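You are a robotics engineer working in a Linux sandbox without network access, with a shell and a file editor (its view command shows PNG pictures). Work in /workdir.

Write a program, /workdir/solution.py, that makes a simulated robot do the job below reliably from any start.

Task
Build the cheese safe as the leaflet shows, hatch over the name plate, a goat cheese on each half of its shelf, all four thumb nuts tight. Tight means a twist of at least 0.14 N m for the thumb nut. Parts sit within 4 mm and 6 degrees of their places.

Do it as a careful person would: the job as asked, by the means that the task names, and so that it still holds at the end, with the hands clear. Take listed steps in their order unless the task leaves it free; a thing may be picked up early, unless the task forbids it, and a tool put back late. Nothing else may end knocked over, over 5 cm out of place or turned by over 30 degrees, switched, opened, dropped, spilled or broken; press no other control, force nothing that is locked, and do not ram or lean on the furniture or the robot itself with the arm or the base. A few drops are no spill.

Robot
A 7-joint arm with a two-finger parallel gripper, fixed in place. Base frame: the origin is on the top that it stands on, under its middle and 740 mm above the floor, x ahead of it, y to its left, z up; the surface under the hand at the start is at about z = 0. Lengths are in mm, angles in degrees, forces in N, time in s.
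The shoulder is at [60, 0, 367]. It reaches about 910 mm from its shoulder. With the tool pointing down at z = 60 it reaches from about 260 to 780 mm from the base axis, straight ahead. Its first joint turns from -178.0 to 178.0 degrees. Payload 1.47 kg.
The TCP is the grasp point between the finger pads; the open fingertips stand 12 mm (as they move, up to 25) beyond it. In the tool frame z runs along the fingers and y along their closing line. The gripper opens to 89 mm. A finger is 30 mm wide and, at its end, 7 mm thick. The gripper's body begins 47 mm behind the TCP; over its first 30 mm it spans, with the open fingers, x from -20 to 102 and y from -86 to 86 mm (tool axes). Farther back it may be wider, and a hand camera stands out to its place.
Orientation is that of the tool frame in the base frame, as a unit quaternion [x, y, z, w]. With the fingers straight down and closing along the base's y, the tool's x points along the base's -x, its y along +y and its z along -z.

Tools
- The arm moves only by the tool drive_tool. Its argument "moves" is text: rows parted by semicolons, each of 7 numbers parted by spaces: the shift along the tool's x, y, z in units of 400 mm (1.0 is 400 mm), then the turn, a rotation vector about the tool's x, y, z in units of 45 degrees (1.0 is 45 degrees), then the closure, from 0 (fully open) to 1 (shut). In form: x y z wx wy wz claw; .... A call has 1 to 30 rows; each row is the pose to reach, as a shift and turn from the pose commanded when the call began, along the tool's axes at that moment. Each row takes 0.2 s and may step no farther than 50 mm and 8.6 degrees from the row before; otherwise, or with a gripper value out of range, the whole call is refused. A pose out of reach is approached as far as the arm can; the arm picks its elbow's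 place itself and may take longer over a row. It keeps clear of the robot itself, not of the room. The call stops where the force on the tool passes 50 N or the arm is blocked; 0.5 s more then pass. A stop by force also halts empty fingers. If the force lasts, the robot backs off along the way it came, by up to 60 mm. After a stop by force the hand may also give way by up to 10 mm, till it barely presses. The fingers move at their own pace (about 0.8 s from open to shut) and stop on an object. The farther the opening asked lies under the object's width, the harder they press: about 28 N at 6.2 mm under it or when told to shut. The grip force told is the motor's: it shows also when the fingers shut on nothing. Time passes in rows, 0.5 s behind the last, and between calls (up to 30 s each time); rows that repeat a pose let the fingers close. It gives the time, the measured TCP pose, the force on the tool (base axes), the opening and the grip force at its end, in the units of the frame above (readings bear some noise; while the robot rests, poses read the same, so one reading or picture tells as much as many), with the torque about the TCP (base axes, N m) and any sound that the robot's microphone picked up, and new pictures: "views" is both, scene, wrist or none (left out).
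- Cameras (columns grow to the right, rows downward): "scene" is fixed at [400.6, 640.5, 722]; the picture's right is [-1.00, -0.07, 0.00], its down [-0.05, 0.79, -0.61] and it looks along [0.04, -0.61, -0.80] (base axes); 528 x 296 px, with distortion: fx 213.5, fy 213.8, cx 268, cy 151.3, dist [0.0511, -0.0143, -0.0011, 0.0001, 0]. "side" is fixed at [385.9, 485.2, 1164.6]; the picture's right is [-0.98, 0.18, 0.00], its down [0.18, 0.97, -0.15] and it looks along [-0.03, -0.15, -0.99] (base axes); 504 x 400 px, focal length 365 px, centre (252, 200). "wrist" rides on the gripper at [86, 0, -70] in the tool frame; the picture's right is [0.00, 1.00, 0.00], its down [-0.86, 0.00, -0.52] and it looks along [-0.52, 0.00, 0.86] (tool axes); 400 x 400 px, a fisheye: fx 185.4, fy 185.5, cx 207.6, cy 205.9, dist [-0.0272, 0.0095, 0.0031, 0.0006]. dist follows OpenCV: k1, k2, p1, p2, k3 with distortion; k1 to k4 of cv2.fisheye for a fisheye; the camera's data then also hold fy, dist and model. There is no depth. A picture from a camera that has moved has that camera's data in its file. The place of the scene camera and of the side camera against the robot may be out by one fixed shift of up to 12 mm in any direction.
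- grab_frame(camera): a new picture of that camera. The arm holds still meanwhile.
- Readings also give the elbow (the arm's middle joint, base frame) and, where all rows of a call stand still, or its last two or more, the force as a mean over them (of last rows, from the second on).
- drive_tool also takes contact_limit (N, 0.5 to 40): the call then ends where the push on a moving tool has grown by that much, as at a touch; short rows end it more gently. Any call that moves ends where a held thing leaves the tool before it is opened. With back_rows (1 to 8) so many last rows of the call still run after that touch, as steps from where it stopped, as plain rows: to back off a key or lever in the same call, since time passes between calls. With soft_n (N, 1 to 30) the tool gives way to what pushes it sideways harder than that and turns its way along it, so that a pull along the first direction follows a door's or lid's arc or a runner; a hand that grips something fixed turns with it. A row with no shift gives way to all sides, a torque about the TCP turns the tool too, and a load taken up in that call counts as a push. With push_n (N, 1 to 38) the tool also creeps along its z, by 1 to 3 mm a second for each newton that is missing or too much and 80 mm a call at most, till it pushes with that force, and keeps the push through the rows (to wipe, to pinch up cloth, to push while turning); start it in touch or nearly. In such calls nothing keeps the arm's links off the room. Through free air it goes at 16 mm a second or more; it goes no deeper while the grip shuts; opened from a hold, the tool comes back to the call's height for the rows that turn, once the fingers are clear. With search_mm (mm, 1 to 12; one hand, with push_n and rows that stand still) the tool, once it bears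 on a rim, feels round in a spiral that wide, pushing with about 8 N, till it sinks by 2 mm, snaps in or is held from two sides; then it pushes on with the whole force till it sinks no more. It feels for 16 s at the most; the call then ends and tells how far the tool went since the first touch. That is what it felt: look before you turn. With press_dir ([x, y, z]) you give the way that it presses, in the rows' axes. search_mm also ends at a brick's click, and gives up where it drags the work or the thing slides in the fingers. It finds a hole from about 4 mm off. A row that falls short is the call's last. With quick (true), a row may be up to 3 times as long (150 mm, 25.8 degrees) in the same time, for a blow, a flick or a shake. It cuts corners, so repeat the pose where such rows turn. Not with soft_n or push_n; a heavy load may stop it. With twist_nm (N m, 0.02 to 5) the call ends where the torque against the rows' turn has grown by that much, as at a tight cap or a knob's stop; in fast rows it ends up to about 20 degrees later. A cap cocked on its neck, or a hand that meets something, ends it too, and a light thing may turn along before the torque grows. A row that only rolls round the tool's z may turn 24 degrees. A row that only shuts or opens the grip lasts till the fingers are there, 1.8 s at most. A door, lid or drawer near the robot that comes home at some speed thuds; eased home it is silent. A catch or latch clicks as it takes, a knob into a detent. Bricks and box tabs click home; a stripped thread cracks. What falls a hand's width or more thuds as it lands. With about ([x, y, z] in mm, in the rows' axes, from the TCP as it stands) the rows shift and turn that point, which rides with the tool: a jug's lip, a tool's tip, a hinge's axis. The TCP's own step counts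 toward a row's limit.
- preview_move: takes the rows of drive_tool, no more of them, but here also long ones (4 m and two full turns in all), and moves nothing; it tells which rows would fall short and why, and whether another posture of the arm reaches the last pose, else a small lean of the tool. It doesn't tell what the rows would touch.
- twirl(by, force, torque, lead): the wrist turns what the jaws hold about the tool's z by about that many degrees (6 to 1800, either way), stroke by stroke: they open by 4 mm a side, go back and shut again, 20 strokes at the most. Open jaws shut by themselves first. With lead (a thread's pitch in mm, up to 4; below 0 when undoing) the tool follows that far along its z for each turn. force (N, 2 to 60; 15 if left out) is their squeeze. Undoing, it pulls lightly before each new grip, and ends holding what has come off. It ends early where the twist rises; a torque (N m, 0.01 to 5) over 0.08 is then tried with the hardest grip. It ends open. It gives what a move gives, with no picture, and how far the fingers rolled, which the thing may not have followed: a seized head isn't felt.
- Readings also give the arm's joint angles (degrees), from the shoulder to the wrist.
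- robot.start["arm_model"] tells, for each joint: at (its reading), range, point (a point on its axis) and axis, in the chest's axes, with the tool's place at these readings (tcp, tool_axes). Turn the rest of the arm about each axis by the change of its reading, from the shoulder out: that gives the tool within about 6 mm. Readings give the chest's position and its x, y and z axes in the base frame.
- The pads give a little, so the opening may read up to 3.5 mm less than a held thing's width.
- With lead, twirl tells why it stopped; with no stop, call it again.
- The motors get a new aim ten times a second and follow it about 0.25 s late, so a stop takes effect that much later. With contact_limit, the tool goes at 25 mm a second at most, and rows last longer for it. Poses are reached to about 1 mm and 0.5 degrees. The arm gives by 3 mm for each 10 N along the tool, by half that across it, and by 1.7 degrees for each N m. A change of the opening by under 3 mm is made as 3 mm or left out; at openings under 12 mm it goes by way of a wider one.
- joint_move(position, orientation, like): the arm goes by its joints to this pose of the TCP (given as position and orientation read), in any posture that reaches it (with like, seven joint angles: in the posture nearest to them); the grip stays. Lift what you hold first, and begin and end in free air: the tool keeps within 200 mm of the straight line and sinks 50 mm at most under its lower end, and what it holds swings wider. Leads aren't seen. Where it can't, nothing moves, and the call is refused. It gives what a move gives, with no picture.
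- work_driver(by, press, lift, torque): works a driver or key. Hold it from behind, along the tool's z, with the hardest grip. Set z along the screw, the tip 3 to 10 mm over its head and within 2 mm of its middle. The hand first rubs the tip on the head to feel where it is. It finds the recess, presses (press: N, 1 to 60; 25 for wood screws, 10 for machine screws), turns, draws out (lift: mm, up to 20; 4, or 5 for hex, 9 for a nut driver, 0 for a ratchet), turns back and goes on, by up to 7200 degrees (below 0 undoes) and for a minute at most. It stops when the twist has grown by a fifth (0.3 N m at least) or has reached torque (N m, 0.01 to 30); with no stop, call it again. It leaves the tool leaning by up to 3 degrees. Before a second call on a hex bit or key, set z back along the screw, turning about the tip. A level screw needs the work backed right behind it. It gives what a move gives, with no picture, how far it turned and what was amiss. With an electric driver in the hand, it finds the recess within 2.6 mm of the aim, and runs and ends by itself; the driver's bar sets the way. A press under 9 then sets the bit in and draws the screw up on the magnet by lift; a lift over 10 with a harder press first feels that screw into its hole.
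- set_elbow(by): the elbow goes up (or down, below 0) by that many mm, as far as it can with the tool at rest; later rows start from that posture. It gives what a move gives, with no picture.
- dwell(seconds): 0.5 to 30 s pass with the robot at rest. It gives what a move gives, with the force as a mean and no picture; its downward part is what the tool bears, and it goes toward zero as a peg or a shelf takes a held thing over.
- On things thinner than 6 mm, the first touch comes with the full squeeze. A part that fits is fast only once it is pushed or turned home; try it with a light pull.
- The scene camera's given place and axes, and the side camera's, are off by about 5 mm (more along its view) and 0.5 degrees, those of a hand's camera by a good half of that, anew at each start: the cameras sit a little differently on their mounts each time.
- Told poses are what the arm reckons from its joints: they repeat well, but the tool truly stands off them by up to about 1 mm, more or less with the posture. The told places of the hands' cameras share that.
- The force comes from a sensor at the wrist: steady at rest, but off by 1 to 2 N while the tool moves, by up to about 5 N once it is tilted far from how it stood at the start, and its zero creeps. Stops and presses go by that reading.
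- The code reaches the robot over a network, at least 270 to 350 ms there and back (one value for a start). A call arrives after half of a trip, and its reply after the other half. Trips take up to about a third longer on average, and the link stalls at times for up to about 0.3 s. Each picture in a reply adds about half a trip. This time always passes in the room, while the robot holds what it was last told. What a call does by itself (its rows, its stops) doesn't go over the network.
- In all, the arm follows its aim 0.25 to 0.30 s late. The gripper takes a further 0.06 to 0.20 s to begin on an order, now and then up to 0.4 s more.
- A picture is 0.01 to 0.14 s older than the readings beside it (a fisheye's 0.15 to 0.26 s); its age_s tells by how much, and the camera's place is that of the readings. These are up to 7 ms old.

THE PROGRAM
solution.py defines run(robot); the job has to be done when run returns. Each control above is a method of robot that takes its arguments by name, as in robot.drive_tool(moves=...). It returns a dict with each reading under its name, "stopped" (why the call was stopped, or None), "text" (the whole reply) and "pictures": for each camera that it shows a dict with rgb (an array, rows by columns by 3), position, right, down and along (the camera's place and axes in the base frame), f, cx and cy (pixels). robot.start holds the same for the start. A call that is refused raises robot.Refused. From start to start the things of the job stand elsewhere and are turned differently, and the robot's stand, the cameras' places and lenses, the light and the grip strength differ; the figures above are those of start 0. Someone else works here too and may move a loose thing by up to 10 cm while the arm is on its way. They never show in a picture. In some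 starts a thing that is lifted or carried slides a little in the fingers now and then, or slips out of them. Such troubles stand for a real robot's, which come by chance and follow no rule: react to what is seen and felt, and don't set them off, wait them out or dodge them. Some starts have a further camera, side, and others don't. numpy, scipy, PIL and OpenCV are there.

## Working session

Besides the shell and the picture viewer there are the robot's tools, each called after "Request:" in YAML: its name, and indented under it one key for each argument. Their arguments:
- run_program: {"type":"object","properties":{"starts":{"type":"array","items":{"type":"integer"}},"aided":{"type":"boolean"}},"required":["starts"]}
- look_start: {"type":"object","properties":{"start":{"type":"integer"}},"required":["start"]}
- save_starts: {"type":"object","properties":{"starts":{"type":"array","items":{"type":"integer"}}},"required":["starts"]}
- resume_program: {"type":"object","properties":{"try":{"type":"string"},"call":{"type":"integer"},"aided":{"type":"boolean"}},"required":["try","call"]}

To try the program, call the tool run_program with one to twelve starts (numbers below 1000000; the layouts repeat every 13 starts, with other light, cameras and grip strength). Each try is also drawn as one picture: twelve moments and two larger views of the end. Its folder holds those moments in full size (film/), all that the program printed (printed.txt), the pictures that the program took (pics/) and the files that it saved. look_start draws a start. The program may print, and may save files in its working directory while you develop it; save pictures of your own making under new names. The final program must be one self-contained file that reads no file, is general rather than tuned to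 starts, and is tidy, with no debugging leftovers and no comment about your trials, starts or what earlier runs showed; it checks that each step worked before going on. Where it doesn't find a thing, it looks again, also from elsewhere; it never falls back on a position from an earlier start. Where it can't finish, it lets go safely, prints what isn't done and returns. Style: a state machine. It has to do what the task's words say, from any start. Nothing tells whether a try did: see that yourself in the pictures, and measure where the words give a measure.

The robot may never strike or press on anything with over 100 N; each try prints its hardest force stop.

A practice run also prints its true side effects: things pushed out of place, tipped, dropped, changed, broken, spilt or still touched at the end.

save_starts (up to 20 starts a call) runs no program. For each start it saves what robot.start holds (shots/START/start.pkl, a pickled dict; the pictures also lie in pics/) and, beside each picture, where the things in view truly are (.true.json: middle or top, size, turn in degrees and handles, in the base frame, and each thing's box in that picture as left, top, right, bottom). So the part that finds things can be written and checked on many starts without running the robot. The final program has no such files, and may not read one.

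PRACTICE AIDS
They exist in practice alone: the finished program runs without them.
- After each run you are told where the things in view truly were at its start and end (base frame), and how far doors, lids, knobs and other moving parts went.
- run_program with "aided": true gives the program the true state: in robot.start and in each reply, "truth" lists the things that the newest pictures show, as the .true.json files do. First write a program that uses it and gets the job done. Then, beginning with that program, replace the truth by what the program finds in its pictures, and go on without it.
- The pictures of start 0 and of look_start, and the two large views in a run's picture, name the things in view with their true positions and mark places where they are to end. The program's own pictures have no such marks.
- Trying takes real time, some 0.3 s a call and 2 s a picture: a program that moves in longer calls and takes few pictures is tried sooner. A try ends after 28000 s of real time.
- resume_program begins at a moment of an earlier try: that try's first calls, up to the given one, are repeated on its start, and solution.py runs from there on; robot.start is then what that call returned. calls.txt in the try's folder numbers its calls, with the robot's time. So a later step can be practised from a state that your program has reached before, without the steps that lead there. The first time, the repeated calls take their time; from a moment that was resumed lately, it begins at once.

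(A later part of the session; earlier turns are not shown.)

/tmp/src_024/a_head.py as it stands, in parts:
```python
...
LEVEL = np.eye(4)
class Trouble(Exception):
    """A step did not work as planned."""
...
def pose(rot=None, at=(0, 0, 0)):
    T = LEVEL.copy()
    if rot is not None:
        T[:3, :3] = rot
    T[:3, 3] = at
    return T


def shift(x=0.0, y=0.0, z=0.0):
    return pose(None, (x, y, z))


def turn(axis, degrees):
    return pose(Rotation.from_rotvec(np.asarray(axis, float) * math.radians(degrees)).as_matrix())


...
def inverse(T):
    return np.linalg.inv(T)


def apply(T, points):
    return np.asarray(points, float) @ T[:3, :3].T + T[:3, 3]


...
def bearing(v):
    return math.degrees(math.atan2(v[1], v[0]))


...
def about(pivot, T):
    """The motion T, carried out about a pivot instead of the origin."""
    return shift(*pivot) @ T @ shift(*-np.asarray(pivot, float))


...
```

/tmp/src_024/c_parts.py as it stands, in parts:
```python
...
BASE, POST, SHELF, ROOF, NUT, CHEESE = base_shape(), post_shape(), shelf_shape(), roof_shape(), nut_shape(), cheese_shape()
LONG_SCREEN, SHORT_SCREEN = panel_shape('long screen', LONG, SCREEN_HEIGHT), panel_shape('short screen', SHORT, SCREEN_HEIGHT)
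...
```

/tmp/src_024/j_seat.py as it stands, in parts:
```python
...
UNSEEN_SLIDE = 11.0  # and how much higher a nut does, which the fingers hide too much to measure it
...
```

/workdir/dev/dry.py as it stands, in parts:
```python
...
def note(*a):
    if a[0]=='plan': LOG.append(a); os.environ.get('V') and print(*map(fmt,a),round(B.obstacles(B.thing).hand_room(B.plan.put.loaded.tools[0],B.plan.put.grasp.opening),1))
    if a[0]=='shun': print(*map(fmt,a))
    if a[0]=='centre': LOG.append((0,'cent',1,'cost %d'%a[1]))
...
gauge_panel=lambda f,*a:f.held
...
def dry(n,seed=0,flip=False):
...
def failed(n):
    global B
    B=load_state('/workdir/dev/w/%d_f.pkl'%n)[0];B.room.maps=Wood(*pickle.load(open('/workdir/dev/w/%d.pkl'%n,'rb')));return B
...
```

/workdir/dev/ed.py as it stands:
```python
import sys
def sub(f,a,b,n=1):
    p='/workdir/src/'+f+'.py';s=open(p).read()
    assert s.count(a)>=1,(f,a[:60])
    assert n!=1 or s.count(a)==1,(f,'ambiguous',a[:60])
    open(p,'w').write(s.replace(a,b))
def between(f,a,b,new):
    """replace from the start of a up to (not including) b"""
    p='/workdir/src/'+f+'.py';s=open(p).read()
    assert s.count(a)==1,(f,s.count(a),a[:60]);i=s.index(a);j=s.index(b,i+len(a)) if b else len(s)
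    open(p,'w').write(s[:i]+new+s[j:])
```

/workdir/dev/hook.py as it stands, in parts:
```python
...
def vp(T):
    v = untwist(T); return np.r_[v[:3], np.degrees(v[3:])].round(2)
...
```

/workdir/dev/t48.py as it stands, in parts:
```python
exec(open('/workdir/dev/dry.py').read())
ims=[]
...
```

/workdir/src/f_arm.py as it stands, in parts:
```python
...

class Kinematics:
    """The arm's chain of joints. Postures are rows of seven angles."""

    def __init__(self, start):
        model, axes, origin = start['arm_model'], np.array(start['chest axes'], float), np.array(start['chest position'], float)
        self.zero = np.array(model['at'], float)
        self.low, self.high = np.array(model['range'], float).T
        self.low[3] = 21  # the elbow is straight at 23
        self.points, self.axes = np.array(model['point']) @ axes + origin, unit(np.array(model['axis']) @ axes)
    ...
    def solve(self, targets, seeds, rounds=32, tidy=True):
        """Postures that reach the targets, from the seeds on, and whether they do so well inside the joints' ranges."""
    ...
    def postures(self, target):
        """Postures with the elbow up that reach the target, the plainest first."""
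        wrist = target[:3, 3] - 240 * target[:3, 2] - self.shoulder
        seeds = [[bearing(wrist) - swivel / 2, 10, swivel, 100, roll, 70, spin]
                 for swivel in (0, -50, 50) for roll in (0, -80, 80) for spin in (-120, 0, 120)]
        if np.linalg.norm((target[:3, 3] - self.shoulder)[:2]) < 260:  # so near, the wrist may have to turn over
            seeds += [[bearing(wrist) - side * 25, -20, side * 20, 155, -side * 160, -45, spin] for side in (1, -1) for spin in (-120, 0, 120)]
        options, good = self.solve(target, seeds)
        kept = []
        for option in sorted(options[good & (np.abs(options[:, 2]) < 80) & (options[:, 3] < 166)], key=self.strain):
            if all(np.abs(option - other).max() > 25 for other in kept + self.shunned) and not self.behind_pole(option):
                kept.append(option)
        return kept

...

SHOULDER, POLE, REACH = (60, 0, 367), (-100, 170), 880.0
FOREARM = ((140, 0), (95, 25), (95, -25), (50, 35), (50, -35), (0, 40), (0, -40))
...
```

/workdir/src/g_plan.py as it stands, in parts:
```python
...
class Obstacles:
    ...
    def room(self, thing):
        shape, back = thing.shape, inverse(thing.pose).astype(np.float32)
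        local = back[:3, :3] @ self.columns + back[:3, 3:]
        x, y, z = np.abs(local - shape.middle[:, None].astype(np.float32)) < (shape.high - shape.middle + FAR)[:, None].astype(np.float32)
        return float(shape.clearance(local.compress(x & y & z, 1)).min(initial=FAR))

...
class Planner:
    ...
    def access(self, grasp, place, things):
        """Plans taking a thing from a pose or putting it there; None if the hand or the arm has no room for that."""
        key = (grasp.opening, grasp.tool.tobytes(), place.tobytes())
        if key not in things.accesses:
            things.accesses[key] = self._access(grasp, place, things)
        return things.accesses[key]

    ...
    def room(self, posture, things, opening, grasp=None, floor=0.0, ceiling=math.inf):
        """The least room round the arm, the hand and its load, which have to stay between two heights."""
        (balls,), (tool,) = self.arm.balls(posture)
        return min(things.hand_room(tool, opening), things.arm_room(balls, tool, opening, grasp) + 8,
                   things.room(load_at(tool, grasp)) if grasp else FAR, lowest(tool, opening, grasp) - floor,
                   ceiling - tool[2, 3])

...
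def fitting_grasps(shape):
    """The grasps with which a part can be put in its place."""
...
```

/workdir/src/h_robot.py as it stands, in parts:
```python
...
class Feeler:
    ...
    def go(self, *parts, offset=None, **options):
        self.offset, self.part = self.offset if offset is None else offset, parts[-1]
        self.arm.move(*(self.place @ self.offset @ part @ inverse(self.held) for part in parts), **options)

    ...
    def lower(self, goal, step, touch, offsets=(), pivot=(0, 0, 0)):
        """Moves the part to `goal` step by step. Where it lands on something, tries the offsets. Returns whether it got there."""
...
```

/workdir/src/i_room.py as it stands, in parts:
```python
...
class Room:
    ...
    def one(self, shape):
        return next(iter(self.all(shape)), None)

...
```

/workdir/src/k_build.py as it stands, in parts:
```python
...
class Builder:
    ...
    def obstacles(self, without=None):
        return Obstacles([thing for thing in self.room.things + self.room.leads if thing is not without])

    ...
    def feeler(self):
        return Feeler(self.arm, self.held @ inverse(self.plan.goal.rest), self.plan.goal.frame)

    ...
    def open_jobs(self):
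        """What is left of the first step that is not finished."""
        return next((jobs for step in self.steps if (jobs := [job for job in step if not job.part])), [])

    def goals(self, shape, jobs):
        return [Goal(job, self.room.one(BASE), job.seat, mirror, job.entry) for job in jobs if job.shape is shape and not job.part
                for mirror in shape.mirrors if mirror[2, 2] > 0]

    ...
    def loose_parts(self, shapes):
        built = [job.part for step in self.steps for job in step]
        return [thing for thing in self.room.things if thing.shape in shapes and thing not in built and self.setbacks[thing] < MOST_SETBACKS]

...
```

```bash
cd /workdir; cat > /tmp/e.py <<'E'
exec(open('/workdir/dev/ed.py').read())
between('j_seat','def gauge_panel','def seat_panel','''def gauge_panel(feeler, half, outward, aside, level):
    """Touches a level surface beside the panel's way with each lower corner. Returns how the panel truly sits in the fingers."""
    hover, held, touches = feeler.part, feeler.held, []
    beside = shift(y=aside) @ hover
    feeler.go(beside, step=6)
    for side in (1, -1):
        corner = (side * half, 0, 0)
        touching = shift(side * outward, aside, level) @ about(corner, turn(Y, side * math.degrees(8 / half)))
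        feeler.go(shift(z=UNSEEN_SLIDE) @ touching, step=6)
        feeler.zero = feeler.arm.wrench
        if feeler.lower(shift(z=-8) @ touching, 1.3, 0.7):
            raise Trouble('the panel does not touch where it should')
        touches.append((inverse(feeler.place) @ feeler.arm.measured, corner))
        feeler.go(shift(z=UNSEEN_SLIDE) @ feeler.part, step=6)
    feeler.go(beside, hover, offset=LEVEL, step=6)
    for _ in range(4):
        sags = [apply(tool @ held, corner)[2] - level for tool, corner in touches]
        pad, pitch = apply(inverse(held), (0, 0, 14)), (sags[0] - sags[1]) / (2 * half)
        held = held @ shift(z=-np.mean(sags) - pitch * pad[0]) @ about(pad, turn(Y, math.degrees(pitch)))
    note('gauge', vp(inverse(feeler.held) @ held))
    return held


''')
E
python /tmp/e.py; python dev/smoke.py | tail -12; export OMP_NUM_THREADS=1; (python dev/dry.py 3 5 7 9 11 > /tmp/o0 2>&1 & python dev/dry.py 4 6 8 10 12 > /tmp/o1 2>&1; wait); cat /tmp/o0 /tmp/o1 | cut -c1-330
```

```text
  [0] gauge (-0 -0 0.41 -0 0 0)
[-0.   -0.    0.41 -0.    0.    0.  ] 24
  [0] gauge (4.46 -0 -2.82 0 -4.43 0)
[ 0.06  0.    1.13 -0.   -0.43 -0.  ] 19
  [0] gauge (5.5 0 -2.19 -0 -5.35 -0)
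[-0.74  0.    0.89  0.   -0.35  0.  ] 20
  [0] gauge (0 0 0.4 -0 -0 -0)
[ 0.   0.   0.4 -0.  -0.  -0. ] 24
  [0] gauge (11.96 0 -2.79 0 -4.13 0)
[ 0.02  0.    0.9  -0.   -0.13 -0.  ] 19
  [0] gauge (15.54 0 -1.53 0 -5.33 -0)
[-0.1   0.    1.09  0.   -0.33  0.  ] 21
no part of this step can be taken
3 cpu 41 post2.3 post1.5 post3.0 >post3.0 post5.0 shor2.5 long3.1 LEFT ['lower right screen']
5 cpu 86 post8.1 post3.8 post3.6 >post4.3 post2.0 shor2.4 shor4.8 long3.4 shel1.8 chee2.5 chee2.2 shor0.6 shor1.3 >long1.3 long0.6 roof0.0 >nut4.4 >nut4.2 nut0.9 cent250 roll330 >nut4.3 nut0.9 cent280 roll335 >nut5.1 nut0.9 cent290 roll330 >nut3.9 nut3.1 cent280 roll330 hatc1.3 LEFT []
7 cpu 104 post3.5 post1.4 >post2.0 post1.5 >post2.5 post2.1 shor2.1 shor2.5 long3.0 >shel4.3 shel1.9 chee2.5 chee2.4 shor0.2 shor0.4 >long1.3 long0.3 roof0.0 >nut4.3 >nut6.2 nut0.9 cent275 roll330 >nut3.8 >nut5.3 nut0.6 cent265 roll330 >nut4.6 nut0.9 cent245 roll330 >nut5.1 nut1.2 cent275 roll330 hatc1.3 LEFT []
9 cpu 68 post2.2 post4.3 post3.8 post2.0 shor2.1 shor2.4 long3.0 >shel6.5 shel0.6 chee2.9 chee2.1 shor0.3 shor0.4 >long1.3 long0.6 roof0.4 >nut4.2 nut1.1 cent75 roll335 >nut4.0 nut1.1 cent75 roll330 >nut5.0 nut1.2 cent75 roll330 >nut4.1 >nut4.0 nut0.9 cent290 roll330 hatc1.3 LEFT []
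11 cpu 67 post3.0 post1.1 post1.2 post2.9 shor2.2 shor2.5 long2.9 >shel3.6 shel1.5 chee1.9 chee1.7 shor0.3 shor0.4 >long1.3 long0.3 roof0.0 >nut5.4 nut0.5 cent290 roll330 >nut4.1 >nut4.1 nut0.9 cent265 roll330 >nut4.2 nut0.9 cent245 roll330 >nut4.2 nut2.6 cent275 roll330 hatc1.0 LEFT []
4 cpu 162 post5.6 post2.7 post5.6 post1.4 shor2.2 shor2.4 long3.0 >shel6.5 shel1.1 chee2.4 chee3.2 shor0.4 shor0.4 >long1.3 long0.6 roof0.0 >nut4.4 >nut6.3 nut1.9 cent230 roll330 >nut4.7 >nut4.6 nut1.7 cent65 roll335 >nut5.1 >nut6.3 nut2.0 cent290 roll335 >nut4.9 >nut6.3 nut1.9 cent230 roll330 hatc1.3 LEFT []
6 cpu 66 post1.1 post2.0 >post5.6 post1.1 >post1.6 post1.5 shor2.0 shor2.3 long2.9 shel2.7 chee2.1 chee1.7 shor0.2 shor0.2 >long1.5 long0.2 roof0.2 >nut5.1 nut0.6 cent310 roll330 >nut6.0 nut1.1 cent280 roll330 >nut3.7 nut1.1 cent290 roll330 >nut10.3 nut1.2 cent280 roll335 hatc1.3 LEFT []
8 cpu 74 post1.1 post1.2 post1.3 post3.3 shor2.3 shor2.7 long4.0 >shel4.5 shel1.7 chee2.0 chee2.3 shor0.3 shor0.3 >long1.3 long1.1 roof0.3 >nut4.6 nut0.5 cent270 roll330 >nut4.2 nut0.8 cent215 roll330 >nut4.4 >nut3.9 nut0.9 cent280 roll330 >nut5.0 nut3.0 cent280 roll330 hatc1.3 LEFT []
10 cpu 103 post1.1 post1.1 post1.3 post2.4 shor2.3 shor4.4 long3.5 >shel6.0 shel0.8 chee2.7 chee2.5 shor0.4 shor0.5 >long1.3 long0.7 roof0.8 >nut5.3 >nut6.0 nut1.0 cent215 roll330 >nut4.4 >nut5.0 nut1.0 cent250 roll330 >nut3.9 nut0.9 cent305 roll330 >nut4.8 nut1.0 cent295 roll335 hatc1.2 LEFT []
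12 cpu 83 post2.9 post1.1 post1.1 >post2.7 post2.4 shor2.1 shor2.7 long3.1 shel2.4 chee3.3 chee2.5 shor0.2 shor0.4 >long1.8 long0.2 roof0.4 >nut4.4 >nut4.1 nut0.9 cent260 roll330 >nut3.7 nut0.5 cent275 roll330 >nut4.4 >nut6.1 nut0.9 cent310 roll330 >nut4.6 nut2.7 cent295 roll330 hatc1.3 LEFT []
```

```bash
cd /workdir; sed -n 19,40p dev/common.py; cat > /tmp/a.py <<'E'
exec(open('/workdir/dev/dry.py').read())
b=failed(3);j=b.open_jobs[0];base=b.room.one(BASE);t=b.loose_parts([SHORT_SCREEN])[0];O=b.obstacles(t);K=b.arm.kinematics
print((base.pose@j.seat)[:3,3],bearing(base.pose[:3,0]))
import re
src=open('/workdir/src/f_arm.py').read().replace('options[:, 3] < 166','options[:, 3] < 180');exec(src[src.index('class Kin'):src.index('SHOULDER, POLE')]);K.__class__=Kinematics
for g in fitting_grasps(SHORT_SCREEN)[::2]:
  for goal in b.goals(SHORT_SCREEN,[j]):
    a=b.planner.access(g,goal.place,O)
    if a: print(vp(goal.rest@g.tool),round(g.cost+a.cost,1),K.solve(a.loaded.tools[0],a.loaded.posture)[0].round(),a.loaded.posture.round())
E
python /tmp/a.py | head -30
```

```text
def why(pl,g,place,K,O=None):
    O=O or Obstacles(K);tool=place@g.tool;th=Thing(g.shape,place)
    if tool[2,2]>.1: return 'up'
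    def blame(T,op):
        if lowest(T,op)<LEAST_ROOM: return 'table'
        return min(K+[STAND],key=lambda k:hand_at(T,op).distance(k.skin).min()).shape.name[:5]
    if O.hand_room(tool,g.opening)<LEAST_ROOM: return blame(tool,g.opening)
    if hand_at(tool,g.opening).distance(th.skin).min()<1.5: return 'self'
    backs=[[shift(*d*BACK_OFF*i/3)@tool for i in range(4)] for d in (-tool[:3,2],Z)]
    backs=[b for b in backs if all(O.hand_room(T,g.opening)>LEAST_ROOM and hand_at(T,g.opening).distance(th.skin).min()>1.5 for T in b)]
    if not backs: return 'back'
    lift=pl._lift(tool,g,O)
    if not lift: return 'lift'
    P=pl.arm.postures(tool)
    if not P: return 'ik'
    o='arm'
    for q in P:
        if O.arm_room(pl.arm.balls(q)[0][0],tool,g.opening)<ARM_ROOM: continue
        if not pl.leave(q,lift,O,g.width,g): o='loaded';continue
        if not any(pl.leave(q,b,O,g.opening,left=th) for b in backs): o='empty';continue
        return 'ok'
    return o
[ 251.29 -102.     25.17] -136.30325993571464
[ 21.     0.    71.   179.01   0.    18.82] 5.8 [[  -6.   -9.  -26.  174.   -2.   26. -163.]] [ -17.  -47.  -11.  158.   -4.   80. -156.]
[ 21.     0.    76.   179.01   0.    18.82] 5.6 [[  -7.  -11.  -25.  174.   -4.   28. -162.]] [ -17.  -48.  -11.  157.   -4.   81. -156.]
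```

```bash
cd /workdir; wc -l src/*.py; grep -n "166" src/*.py; cat dev/build.sh; ls runs | tail -30
```

```text
   109 src/a_head.py
   143 src/b_shape.py
   161 src/c_parts.py
   346 src/d_vision.py
   175 src/e_find.py
   136 src/f_arm.py
   302 src/g_plan.py
   193 src/h_robot.py
   155 src/i_room.py
   101 src/j_seat.py
   574 src/k_build.py
  2395 total
src/f_arm.py:70:        for option in sorted(options[good & (np.abs(options[:, 2]) < 80) & (options[:, 3] < 166)], key=self.strain):
#!/bin/bash
# development build: sources + hook + optional extra python text
cd /workdir; cat src/*.py dev/hook.py > solution.py; echo "$1" >> solution.py; python -c "import ast;ast.parse(open('solution.py').read())"
022_start32
022_start33
022_start34
022_start35
022_start36
022_start37
023_start39
023_start40
023_start41
023_start42
023_start43
023_start44
023_start45
023_start46
023_start47
023_start48
023_start49
023_start50
024_start52
024_start54
024_start55
024_start56
024_start57
024_start58
024_start59
024_start60
024_start61
024_start62
024_start63
024_start64
```

```bash
cd /workdir; cat src/f_arm.py src/g_plan.py
```

```text
# ---------------------------------------------------------------- the arm's kinematics and bulk

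class Kinematics:
    """The arm's chain of joints. Postures are rows of seven angles."""

    def __init__(self, start):
        model, axes, origin = start['arm_model'], np.array(start['chest axes'], float), np.array(start['chest position'], float)
        self.zero = np.array(model['at'], float)
        self.low, self.high = np.array(model['range'], float).T
        self.low[3] = 21  # the elbow is straight at 23
        self.points, self.axes = np.array(model['point']) @ axes + origin, unit(np.array(model['axis']) @ axes)
        self.tool = pose(Rotation.from_matrix((np.array(model['tool_axes']) @ axes).T).as_matrix(), np.array(model['tcp']) @ axes + origin)
        self.cross = np.cross(np.eye(3), self.axes[:, None])
        self.shoulder = self.points[1]
        self.shunned = []  # postures that the arm has failed to take up

    def chain(self, postures):
        """For each posture the tool's pose, and a point and the axis of each joint."""
        angles = np.radians(np.atleast_2d(postures) - self.zero)[:, :, None, None]
        turns = np.eye(3) + np.sin(angles) * self.cross + (1 - np.cos(angles)) * (self.cross @ self.cross)
        n = len(angles)
        R, t, points, axes = np.tile(np.eye(3), (n, 1, 1)), np.zeros((n, 3)), [], []
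        for i in range(7):
            points.append(R @ self.points[i] + t)
            axes.append(R @ self.axes[i])
            R = R @ turns[:, i]
            t = points[-1] - R @ self.points[i]
        tools = np.tile(np.eye(4), (n, 1, 1))
        tools[:, :3, :3], tools[:, :3, 3] = R, t
        return tools @ self.tool, np.stack(points, 1), np.stack(axes, 1)

    @staticmethod
    def rates(tools, points, axes):
        """How the tool shifts (in units of 300 mm) and turns with each joint."""
        return np.concatenate([np.cross(axes, tools[:, None, :3, 3] - points) / 300, axes], 2)

    def agility(self, posture):
        """Zero in a posture from which the tool cannot move in some direction; about 0.2 in a handy one."""
        return np.linalg.svd(self.rates(*self.chain(posture))[0], compute_uv=False)[-1]

    def solve(self, targets, seeds, rounds=32, tidy=True):
        """Postures that reach the targets, from the seeds on, and whether they do so well inside the joints' ranges."""
        q = np.array(np.atleast_2d(seeds), float)
        targets, swivel = np.broadcast_to(targets, (len(q), 4, 4)), q[:, 2].copy()
        for left in range(rounds, -1, -1):
            tools, points, axes = self.chain(q)
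            error = np.c_[(targets - tools)[:, :3, 3] / 300,
                          Rotation.from_matrix(targets[:, :3, :3] @ tools[:, :3, :3].transpose(0, 2, 1)).as_rotvec()]
            if not left or (not tidy and np.abs(error).max() < 2e-4):
                break
            J = self.rates(tools, points, axes)
            back = J @ np.linalg.inv(J.transpose(0, 2, 1) @ J + 1e-4 * np.eye(6))
            step = (back @ error[..., None])[..., 0]
            if tidy and left > 6:
                wish = np.radians(np.clip(self.low + 20 - q, 0, None) - np.clip(q - self.high + 20, 0, None))
                wish[:, 2] += 0.15 * np.radians(swivel - q[:, 2])
                step += wish - (back @ (wish[:, None] @ J).transpose(0, 2, 1))[..., 0]
            q = np.clip(q + np.degrees(step * np.minimum(1, 0.4 / (np.abs(step).max(1, keepdims=True) + 1e-9))), self.low, self.high)
        return q, (np.abs(error).max(1) < 2e-3) & (np.minimum(q - self.low, self.high - q).min(1) > 6)

    def postures(self, target):
        """Postures with the elbow up that reach the target, the plainest first."""
        wrist = target[:3, 3] - 240 * target[:3, 2] - self.shoulder
        seeds = [[bearing(wrist) - swivel / 2, 10, swivel, 100, roll, 70, spin]
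                 for swivel in (0, -50, 50) for roll in (0, -80, 80) for spin in (-120, 0, 120)]
        if np.linalg.norm((target[:3, 3] - self.shoulder)[:2]) < 260:  # so near, the wrist may have to turn over
            seeds += [[bearing(wrist) - side * 25, -20, side * 20, 155, -side * 160, -45, spin] for side in (1, -1) for spin in (-120, 0, 120)]
        options, good = self.solve(target, seeds)
        kept = []
        for option in sorted(options[good & (np.abs(options[:, 2]) < 80) & (options[:, 3] < 166)], key=self.strain):
            if all(np.abs(option - other).max() > 25 for other in kept + self.shunned) and not self.behind_pole(option):
                kept.append(option)
        return kept

    def behind_pole(self, posture):
        """Whether the arm reaches out on the far side of the pole, where it cannot swing to."""
        (balls,), (tool,) = self.balls(posture)
        pole = np.subtract(POLE, SHOULDER[:2])
        points = np.vstack([balls, tool[:3, 3]])[:, :2] - SHOULDER[:2]
        beyond = points[np.linalg.norm(points, axis=1) > np.linalg.norm(pole)]
        return len(beyond) > 0 and bearing(beyond[0]) > bearing(pole)

    def strain(self, q):
        """How awkward a posture is: twisted, near a joint's end or with the wrist straight."""
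        room = np.minimum(q - self.low, self.high - q)
        return abs(q[2]) / 40 + abs(q[4]) / 120 + np.clip(1 - room / 25, 0, None).sum() + max(0, 1 - abs(q[5]) / 25)

    def balls(self, postures):
        """Centres of balls that cover the shoulder, upper arm, forearm and wrist (radii: ARM_RADII), and the tool's poses."""
        tools, points, axes = self.chain(postures)
        shoulder, upper, elbow, wrist, flange = (points[:, i] for i in (1, 2, 3, 5, 6))
        centres = [shoulder + axes[:, 1] * aside for aside in (-48, 0, 48)]
        centres += [shoulder + (upper - shoulder) * share for share in (0.25, 0.5, 0.8)] + [elbow]
        centres += [wrist - axes[:, 4] * back for back in (290, 240, 190)]
        centres += [wrist - axes[:, 4] * back + axes[:, 5] * aside for back, aside in FOREARM]
        centres += [flange - axes[:, 6] * back for back in (20, 60, 100)]
        return np.stack(centres, 1), tools


SHOULDER, POLE, REACH = (60, 0, 367), (-100, 170), 880.0
FOREARM = ((140, 0), (95, 25), (95, -25), (50, 35), (50, -35), (0, 40), (0, -40))
ARM_RADII = np.array([56, 58, 56, 64, 62, 62, 76, 55, 52, 52, 55, 48, 48, 48, 48, 50, 50, 48, 48, 52], float)


@functools.cache
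def hand_shape(opening):
    s, half, tip = Shape('hand', 9), opening / 2, fingertip(opening)
    s.box(-26, 27, -52, 52, -75, -47)
    s.box(-35, 35, -52, 52, -160, -75)
    s.box(-55, -30, -18, 18, -120, -85)
    s.box(35, 82, -8, 8, -125, -90)
    s.box(70, 113, -16, 16, -105, -60)
    for side in (1, -1):
        for inner, outer, back, front in ((half, half + 7.5, tip - 10, tip), (half, half + 14.5, tip - 44, tip - 8),
                                          (half / 2, half + 21, -60, tip - 40), (20, 53 + 0.4 * opening, -80, -31 - 0.25 * opening)):
            s.box(-15.5, 15.5, side * inner, side * outer, back, front)
    s.finish()
    s.corners = np.array([corner for box in s.boxes for corner in itertools.product(*box.T)])
    return s


def stand_shape():
    """The robot's plate, foot and the pole behind it."""
    s = Shape('stand', 9)
    s.box(-135, 140, -130, 210, 70, 100)
    s.cylinder(60, 0, 66, 100, 125)
    s.cylinder(60, 0, 58, 100, 300)
    s.cylinder(*POLE, 46, 100, 115)
    s.cylinder(*POLE, 27, 100, 420)
    s.cylinder(*POLE, 34, 420, 1000)
    return s.finish()


STAND = Thing(stand_shape(), np.eye(4))


# ---------------------------------------------------------------- planning

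FAR = 60.0         # room beyond this is not measured
LEAST_ROOM = 2.5   # round the hand on straight moves
ARM_ROOM = 12.0    # round the arm on straight moves
SWING_ROOM = 28.0  # round everything on swings
CRUISE = 205.0     # the height at which straight moves end and swings begin, where the arm can reach it
BACK_OFF = 40.0    # how far the open hand stands behind a grasp
SWEEP = np.array([750, 750, 500, 600, 350, 350, 150])  # the farthest that anything moves for a radian of each joint

# the tool's pose in a thing's frame, the width that the jaws close on, their opening on the way there, and its drawbacks
Grasp = namedtuple('Grasp', 'shape tool width opening cost')
# tool poses from a grasp out into free air, the posture at the last of them, their drawbacks, and how cramped the end still is
Way = namedtuple('Way', 'tools posture cost cramped', defaults=[0])
# the ways to a thing's place with the open hand and with the thing
Access = namedtuple('Access', 'grasp place empty loaded cost')
# taking a thing and putting it down at a goal
Plan = namedtuple('Plan', 'pick put goal cost')


def load_at(tool, grasp):
    return Thing(grasp.shape, tool @ inverse(grasp.tool))


class Obstacles:
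    """A cloud of points on the things that a move has to keep clear of."""

    def __init__(self, things):
        points = np.vstack([thing.skin for thing in (STAND, *things)])
        self.tree, self.columns = cKDTree(points), np.ascontiguousarray(points.T, np.float32)
        self.accesses = {}

    def room(self, thing):
        shape, back = thing.shape, inverse(thing.pose).astype(np.float32)
        local = back[:3, :3] @ self.columns + back[:3, 3:]
        x, y, z = np.abs(local - shape.middle[:, None].astype(np.float32)) < (shape.high - shape.middle + FAR)[:, None].astype(np.float32)
        return float(shape.clearance(local.compress(x & y & z, 1)).min(initial=FAR))

    def hand_room(self, tool, opening):
        return min(self.room(hand_at(tool, opening)), lowest(tool, opening))

    def arm_room(self, balls, tool, opening, grasp=None):
        """Room round the arm, and between its upper part and the hand or its load."""
        room = (np.minimum(self.tree.query(balls[4:])[0], balls[4:, 2]) - ARM_RADII[4:]).min()
        upper, radii = balls[:7], ARM_RADII[:7]
        room = min(room, (np.linalg.norm(balls[-10:, None] - upper[:4], axis=2) - ARM_RADII[-10:, None] - radii[:4]).min())
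        for part in [hand_at(tool, opening)] + ([load_at(tool, grasp)] if grasp else []):
            room = min(room, (part.distance(upper) - radii).min())
        return room


def hand_at(tool, opening):
    return Thing(hand_shape(round(opening)), tool)


def lowest(tool, opening, grasp=None):
    """The height of the lowest point of the hand and its load."""
    height = apply(tool, hand_shape(round(opening)).corners)[:, 2].min()
    return min(height, load_at(tool, grasp).skin[:, 2].min()) if grasp else height


class Planner:
    def __init__(self, kinematics):
        self.arm, self.random = kinematics, np.random.default_rng(0)

    def access(self, grasp, place, things):
        """Plans taking a thing from a pose or putting it there; None if the hand or the arm has no room for that."""
        key = (grasp.opening, grasp.tool.tobytes(), place.tobytes())
        if key not in things.accesses:
            things.accesses[key] = self._access(grasp, place, things)
        return things.accesses[key]

    def _access(self, grasp, place, things):
        tool, thing = place @ grasp.tool, Thing(grasp.shape, place)
        if tool[2, 2] > 0.1 or things.hand_room(tool, grasp.opening) < LEAST_ROOM:
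            return None
        backs = [[shift(*direction * BACK_OFF * i / 3) @ tool for i in range(4)]
                 for direction in (-tool[:3, 2], Z)[:1 + (tool[2, 2] > -0.95)]]
        backs = [back for back in backs if all(things.hand_room(T, grasp.opening) > LEAST_ROOM
                                               and hand_at(T, grasp.opening).distance(thing.skin).min() > 1.5 for T in back)]
        lift = backs and self._lift(tool, grasp, things)
        postures = (q for q in (self.arm.postures(tool) if lift else ())
                    if things.arm_room(self.arm.balls(q)[0][0], tool, grasp.opening) > ARM_ROOM)
        for posture in itertools.islice(postures, 5):
            loaded = self.leave(posture, lift, things, grasp.width, grasp)
            for back in backs if loaded else ():
                empty = self.leave(posture, back, things, grasp.opening, left=thing)
                if empty:
                    return Access(grasp, place, empty, loaded, self.arm.strain(posture) + max(empty.cost, loaded.cost))
        return None

    @staticmethod
    def _lift(tool, grasp, things):
        """Tool poses straight up until the load is free of what it sits in; None if something is over it."""
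        tools, allowed = [tool], min(things.room(load_at(tool, grasp)), 3) - 2
        while len(tools) < 12:
            tools.append(shift(z=20) @ tools[-1])
            room = things.room(load_at(tools[-1], grasp))
            if room < allowed or things.hand_room(tools[-1], grasp.width) < LEAST_ROOM:
                return None
            if room > 8:
                return tools
        return None

    def leave(self, posture, first, things, opening, grasp=None, left=None):
        """A way that begins with the given tool poses and goes on into free air, past the thing that was `left`."""
        outward, ways = unit((first[-1][:3, 3] - SHOULDER) * (1, 1, 0)), []
        for detour, direction in enumerate((Z, Z + 0.6 * outward, Z - 0.6 * outward, -first[-1][:3, 2], Z + 1.5 * outward)):
            tools = first + [shift(*unit(direction) * 20 * i) @ first[-1] for i in range(1, 15)]
            postures, good = self.arm.solve(np.array(tools), np.tile(posture, (len(tools), 1)), 25, tidy=False)
            good[1:] &= np.abs(np.diff(postures, axis=0)).max(1) < 15
            tightest, arm_tightest, cramped = FAR, FAR, math.inf
            for i, (tool, balls) in enumerate(zip(tools, self.arm.balls(postures)[0])):
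                room = things.hand_room(tool, opening)
                if i >= len(first) - 1:
                    room = min(room, things.room(load_at(tool, grasp)) if grasp else FAR,
                               hand_at(tool, opening).distance(left.skin).min() if left else FAR)
                tightest, arm_tightest = min(tightest, room), min(arm_tightest, things.arm_room(balls, tool, opening, grasp))
                if not good[i] or tightest < LEAST_ROOM or arm_tightest < ARM_ROOM:
                    break
                if i >= len(first) - 1 and room > 0.6 * SWING_ROOM:
                    cramped = max(0, CRUISE - lowest(tool, opening, grasp)) / 100 + max(0, SWING_ROOM + 4 - room) / 6
                    cost = 0.3 * detour + cramped + 3 * max(0, 1 - tightest / 8) + 2 * max(0, 1 - arm_tightest / 35)
                    ways.append(Way(tools[:i + 1], postures[i], cost, cramped))
                    if not cramped:
                        break
            if cramped < 0.8 or i < len(first):
                break
        return min(ways, key=lambda way: way.cost + way.cramped, default=None)

    def room(self, posture, things, opening, grasp=None, floor=0.0, ceiling=math.inf):
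        """The least room round the arm, the hand and its load, which have to stay between two heights."""
        (balls,), (tool,) = self.arm.balls(posture)
        return min(things.hand_room(tool, opening), things.arm_room(balls, tool, opening, grasp) + 8,
                   things.room(load_at(tool, grasp)) if grasp else FAR, lowest(tool, opening, grasp) - floor,
                   ceiling - tool[2, 3])

    def suits(self, posture, things, opening, grasp=None):
        """Whether a posture is an easy one to swing to and from."""
        return self.room(posture, things, opening, grasp) > SWING_ROOM - 4 and self.arm.agility(posture) > 0.04

    def swing(self, start, goal, things, opening, grasp=None):
        """Postures from one to the other, between which the joints may turn evenly (two random trees that meet); or None."""
        heights = [lowest(tool, opening, grasp) for tool in self.arm.chain([start, goal])[0]]
        room = functools.partial(self.room, things=things, opening=opening, grasp=grasp,
                                 floor=max(min(heights) - 2 * SWING_ROOM, 0), ceiling=max(max(heights) + 250, 650))
        ends = [(q, room(q) - 3) for q in (start, goal)]

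        def length(a, b):
            return np.abs(np.radians(b - a)) @ SWEEP + 1

        def advance(a, b):
            """The farthest posture on the way from a to b that is reached freely."""
            gone, last = 0, a
            while gone < length(a, b):
                q = a + (b - a) * gone / length(a, b)
                spare = room(q) - min(SWING_ROOM, *(free + 0.03 * length(q, end) for end, free in ends))
                spare = min(spare, 600 * self.arm.agility(q) - min(SWING_ROOM, *(0.07 * length(q, end) - 12 for end, _ in ends)))
                if spare < 0:
                    return last
                gone, last = gone + spare + 15, q
            return b

        def aim(own, other, attempt):
            """Mostly on the way to the other tree and a little higher; later also near a branch, or with the arm stretched out."""
            spread = np.array([12, 10, 10, 12, 12, 15, 25]) * min(0.5 + attempt / 25, 3)
            q = own[0][0] + (other[0][0] - own[0][0]) * self.random.uniform() ** 2 + (0, -10, 0, 0, 0, 0, 0)
            if attempt > 30 and attempt % 3 == 1:
                q, spread = own[self.random.integers(len(own))][-1], spread / 3
            elif attempt > 30 and attempt % 3 == 2:
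                q[[1, 3]], spread = (5, 105), spread / 2
            return np.clip(self.random.normal(q, spread), self.arm.low + 8, self.arm.high - 8) if attempt else start

        def grow(tree, toward):
            path = min(tree, key=lambda path: length(path[-1], toward))
            reached = advance(path[-1], toward)
            if reached is not path[-1]:
                tree.append(path + [reached])
            return path + [reached]

        trees = [[start]], [[goal]]
        for attempt in range(1200):
            order = -1 if attempt % 2 else 1
            own, other = trees[::order]
            out = grow(own, aim(own, other, attempt))
            back = grow(other, out[-1])
            if back[-1] is out[-1]:
                path, short = (out + back[-2::-1])[::order], [start]
                while len(path) > 1:
                    path = path[next((i for i in range(len(path) - 1, 1, -1) if advance(path[0], path[i]) is path[i]), 1):]
                    short.append(path[0])
                return short
        return None

    def viewpoint(self, target, things, opening, posture, least_height, suits, grasp=None):
        """A posture near the given one in which the camera sees the target from close by, from a place that suits."""
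        tiers = itertools.product((0, 20, -20, 40, -40, 60), (0, 50, 100, 170))
        for lean, farther in sorted(tiers, key=lambda tier: abs(tier[0]) * 2 + tier[1]):
            back = min(max(110, (least_height - target[2]) / math.cos(math.radians(lean))), 260) + farther
            tools = [downward(target, yaw, lean) @ shift(z=-back) for yaw in range(0, 360, 30)]
            tools = [tool for tool in tools if things.hand_room(tool, opening) > SWING_ROOM
                     and lowest(tool, opening, grasp) > least_height - 40 and suits(apply(tool, CAMERA[:3, 3]))]
            options = [q for tool in tools for q in self.arm.postures(tool)[:2]]
            options.sort(key=lambda q: self.arm.strain(q) + np.abs(np.radians(q - posture)) @ SWEEP / 500)
            for option in options:
                if self.suits(option, things, opening, grasp):
                    return option
        return None

    def free_roll(self, posture, things, opening, sign):
        """How far the hand can roll that way about its own axis."""
        postures = posture + np.outer(sign * np.arange(5, 360, 5), np.eye(7)[6])
        free = (self.arm.low[6] + 7 < q[6] < self.arm.high[6] - 7 and things.hand_room(tool, opening) > 4
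                and things.arm_room(balls, tool, opening) > ARM_ROOM for q, balls, tool in zip(postures, *self.arm.balls(postures)))
        return 5 * len(list(itertools.takewhile(bool, free)))

    def carry(self, thing, grasps, goals, things, patience, useful=lambda goal: True):
        """The best plan that takes the thing with one of the grasps and puts it at one of the useful goals."""
        best = None
        for grasp in sorted(grasps, key=lambda grasp: grasp.cost):
            if best and grasp.cost > best.cost - patience:
                break
            pick = (any(things.hand_room(goal.place @ grasp.tool, grasp.opening) > LEAST_ROOM for goal in goals)
                    and self.access(grasp, thing.pose, things))
            for goal in goals if pick else ():
                if best and grasp.cost + pick.cost > best.cost - patience:
                    break
                put = self.access(grasp, goal.place, things)
                if put and (not best or grasp.cost + pick.cost + put.cost < best.cost) and useful(goal):
                    best = Plan(pick, put, goal, grasp.cost + pick.cost + put.cost)
        return best


# ---------------------------------------------------------------- grasps

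def grasps_from_above(shape, spots, yaws, leans, width, opening, cost=lambda tool: 0.0):
    tools = [(downward(spot, yaw, lean), lean) for spot in spots for yaw in yaws for lean in leans]
    return [Grasp(shape, tool, width, opening, abs(lean) / 15 + cost(tool)) for tool, lean in tools]


def by_tips(x, z, yaw, lean, width):
    """The tool pose with the fingertips over (x, 0), their lowest corner at the height z."""
    return downward((x, 0, z + 15.5 * abs(math.sin(math.radians(lean)))), yaw, lean) @ shift(z=-fingertip(width))


@functools.cache
def fitting_grasps(shape):
    """The grasps with which a part can be put in its place."""
    if shape is POST:
        return grasps_from_above(POST, [(0, 0, 135)], range(0, 360, 90), range(-50, 51, 10), 30, 48)
    if shape is NUT:
        return grasps_from_above(NUT, [(0, 0, 32)], range(0, 360, 30), [0], 19, 34)
    if shape is CHEESE:
        return [Grasp(CHEESE, by_tips(0, z, yaw, lean, 50), 50, opening, abs(lean) / 15 + z / 8 + (opening < 60))
                for z, opening in ((6, 64), (11, 58)) for yaw in range(0, 360, 30) for lean in (0, 12, -12, 25, -25)]
    if shape is SHELF:
        return grasps_from_above(SHELF, [(0, y, 38) for y in (-20, 0, 20)], (90, -90), range(-50, 51, 10), 12, 28,
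                                 lambda tool: abs(tool[1, 3]) / 30)
    if shape is ROOF:
        return grasps_from_above(ROOF, [(0, 0, 40)], (0, 180), range(-40, 41, 10), 14, 32)
    half, top, grasps = shape.high[0], shape.high[2], []
    for x, up, lean in itertools.product(range(-21, int(0.55 * half), 7), (5, 10), range(-24, 31, 6)):
        cost = abs(lean) / 20 + abs(x) / 35 + (up - 5) / 6
        grasps += [Grasp(shape, mirror @ downward((x, 0, top + up), 0, lean), 8, 22, cost) for mirror in shape.mirrors]
    return grasps


def moving_grasps(thing):
    """The grasps with which a thing can be taken as it rests, to be put down elsewhere or in another attitude."""
    shape, leans = thing.shape, (0, 20, -20, 35, -35, 45, -45, 55, -55, 70, -70)
    if shape is SHELF:
        return fitting_grasps(SHELF) + [Grasp(SHELF, flat(0, 0, yaw) @ by_tips(-lean / 12, SHELF_PLATE + 2.5, 0, lean, 80), 80, 89, 1 + abs(lean) / 15)
                                        for yaw in (0, 180) for lean in range(-44, 45, 4)]
    if shape in (LONG_SCREEN, SHORT_SCREEN):
        half, top = shape.high[0], shape.high[2]
        return fitting_grasps(shape) + [
            Grasp(shape, downward((side * (half + out), 0, top - 4), yaw, side * lean * (1 if yaw else -1)), 8, 20, abs(lean - 42) / 20)
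            for side in (1, -1) for yaw in (0, 180) for lean, out in ((30, 5), (37, -1), (45, -4), (55, -4), (65, -4))]
    if shape not in (POST, NUT):
        return fitting_grasps(shape)
    if shape is POST and upright(thing):
        return grasps_from_above(POST, [(0, 0, 130)], range(0, 360, 90), leans, 30, 48)
    width = 2 * shape.high[0]
    if upright(thing):
        frame, spots = flat(*thing.middle[:2], 0, thing.middle[2]), [(0, 0, yaw, width, 16) for yaw in range(0, 360, 30)]
    else:
        axis = thing.pose[:3, 2]
        faces = [side * thing.pose[:3, i] for side in (1, -1) for i in (0, 1)] if shape is POST else [unit(Z - axis[2] * axis)]
        up = max(faces, key=lambda normal: normal[2])
        frame = pose(np.c_[axis, np.cross(up, axis), up], thing.middle)
        if shape is POST:
            spots = [(x, z, yaw, width, spare) for x in (-50, -25, 0, 25, 50) for yaw in (0, 180) for z, spare in ((-10, 16), (-10, 7), (10.8, 12))]
        else:
            spots = [(x, -6.8, yaw, width, 14) for x in (-1, 2) for yaw in (0, 180)] + [(0, -6.8, yaw, NUT_HEIGHT, 14) for yaw in (90, -90)]
    grasps = []
    for (x, z, yaw, across, spare), lean in itertools.product(spots, leans):
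        tool = inverse(thing.pose) @ frame @ by_tips(x, z, yaw, lean, across)
        if z <= 0 or not lean:
            grasps.append(Grasp(shape, tool, across, across + spare, abs(lean) / 60 + (across > width) + (spare < 10) + 3 * (z > 0)))
    return grasps
```

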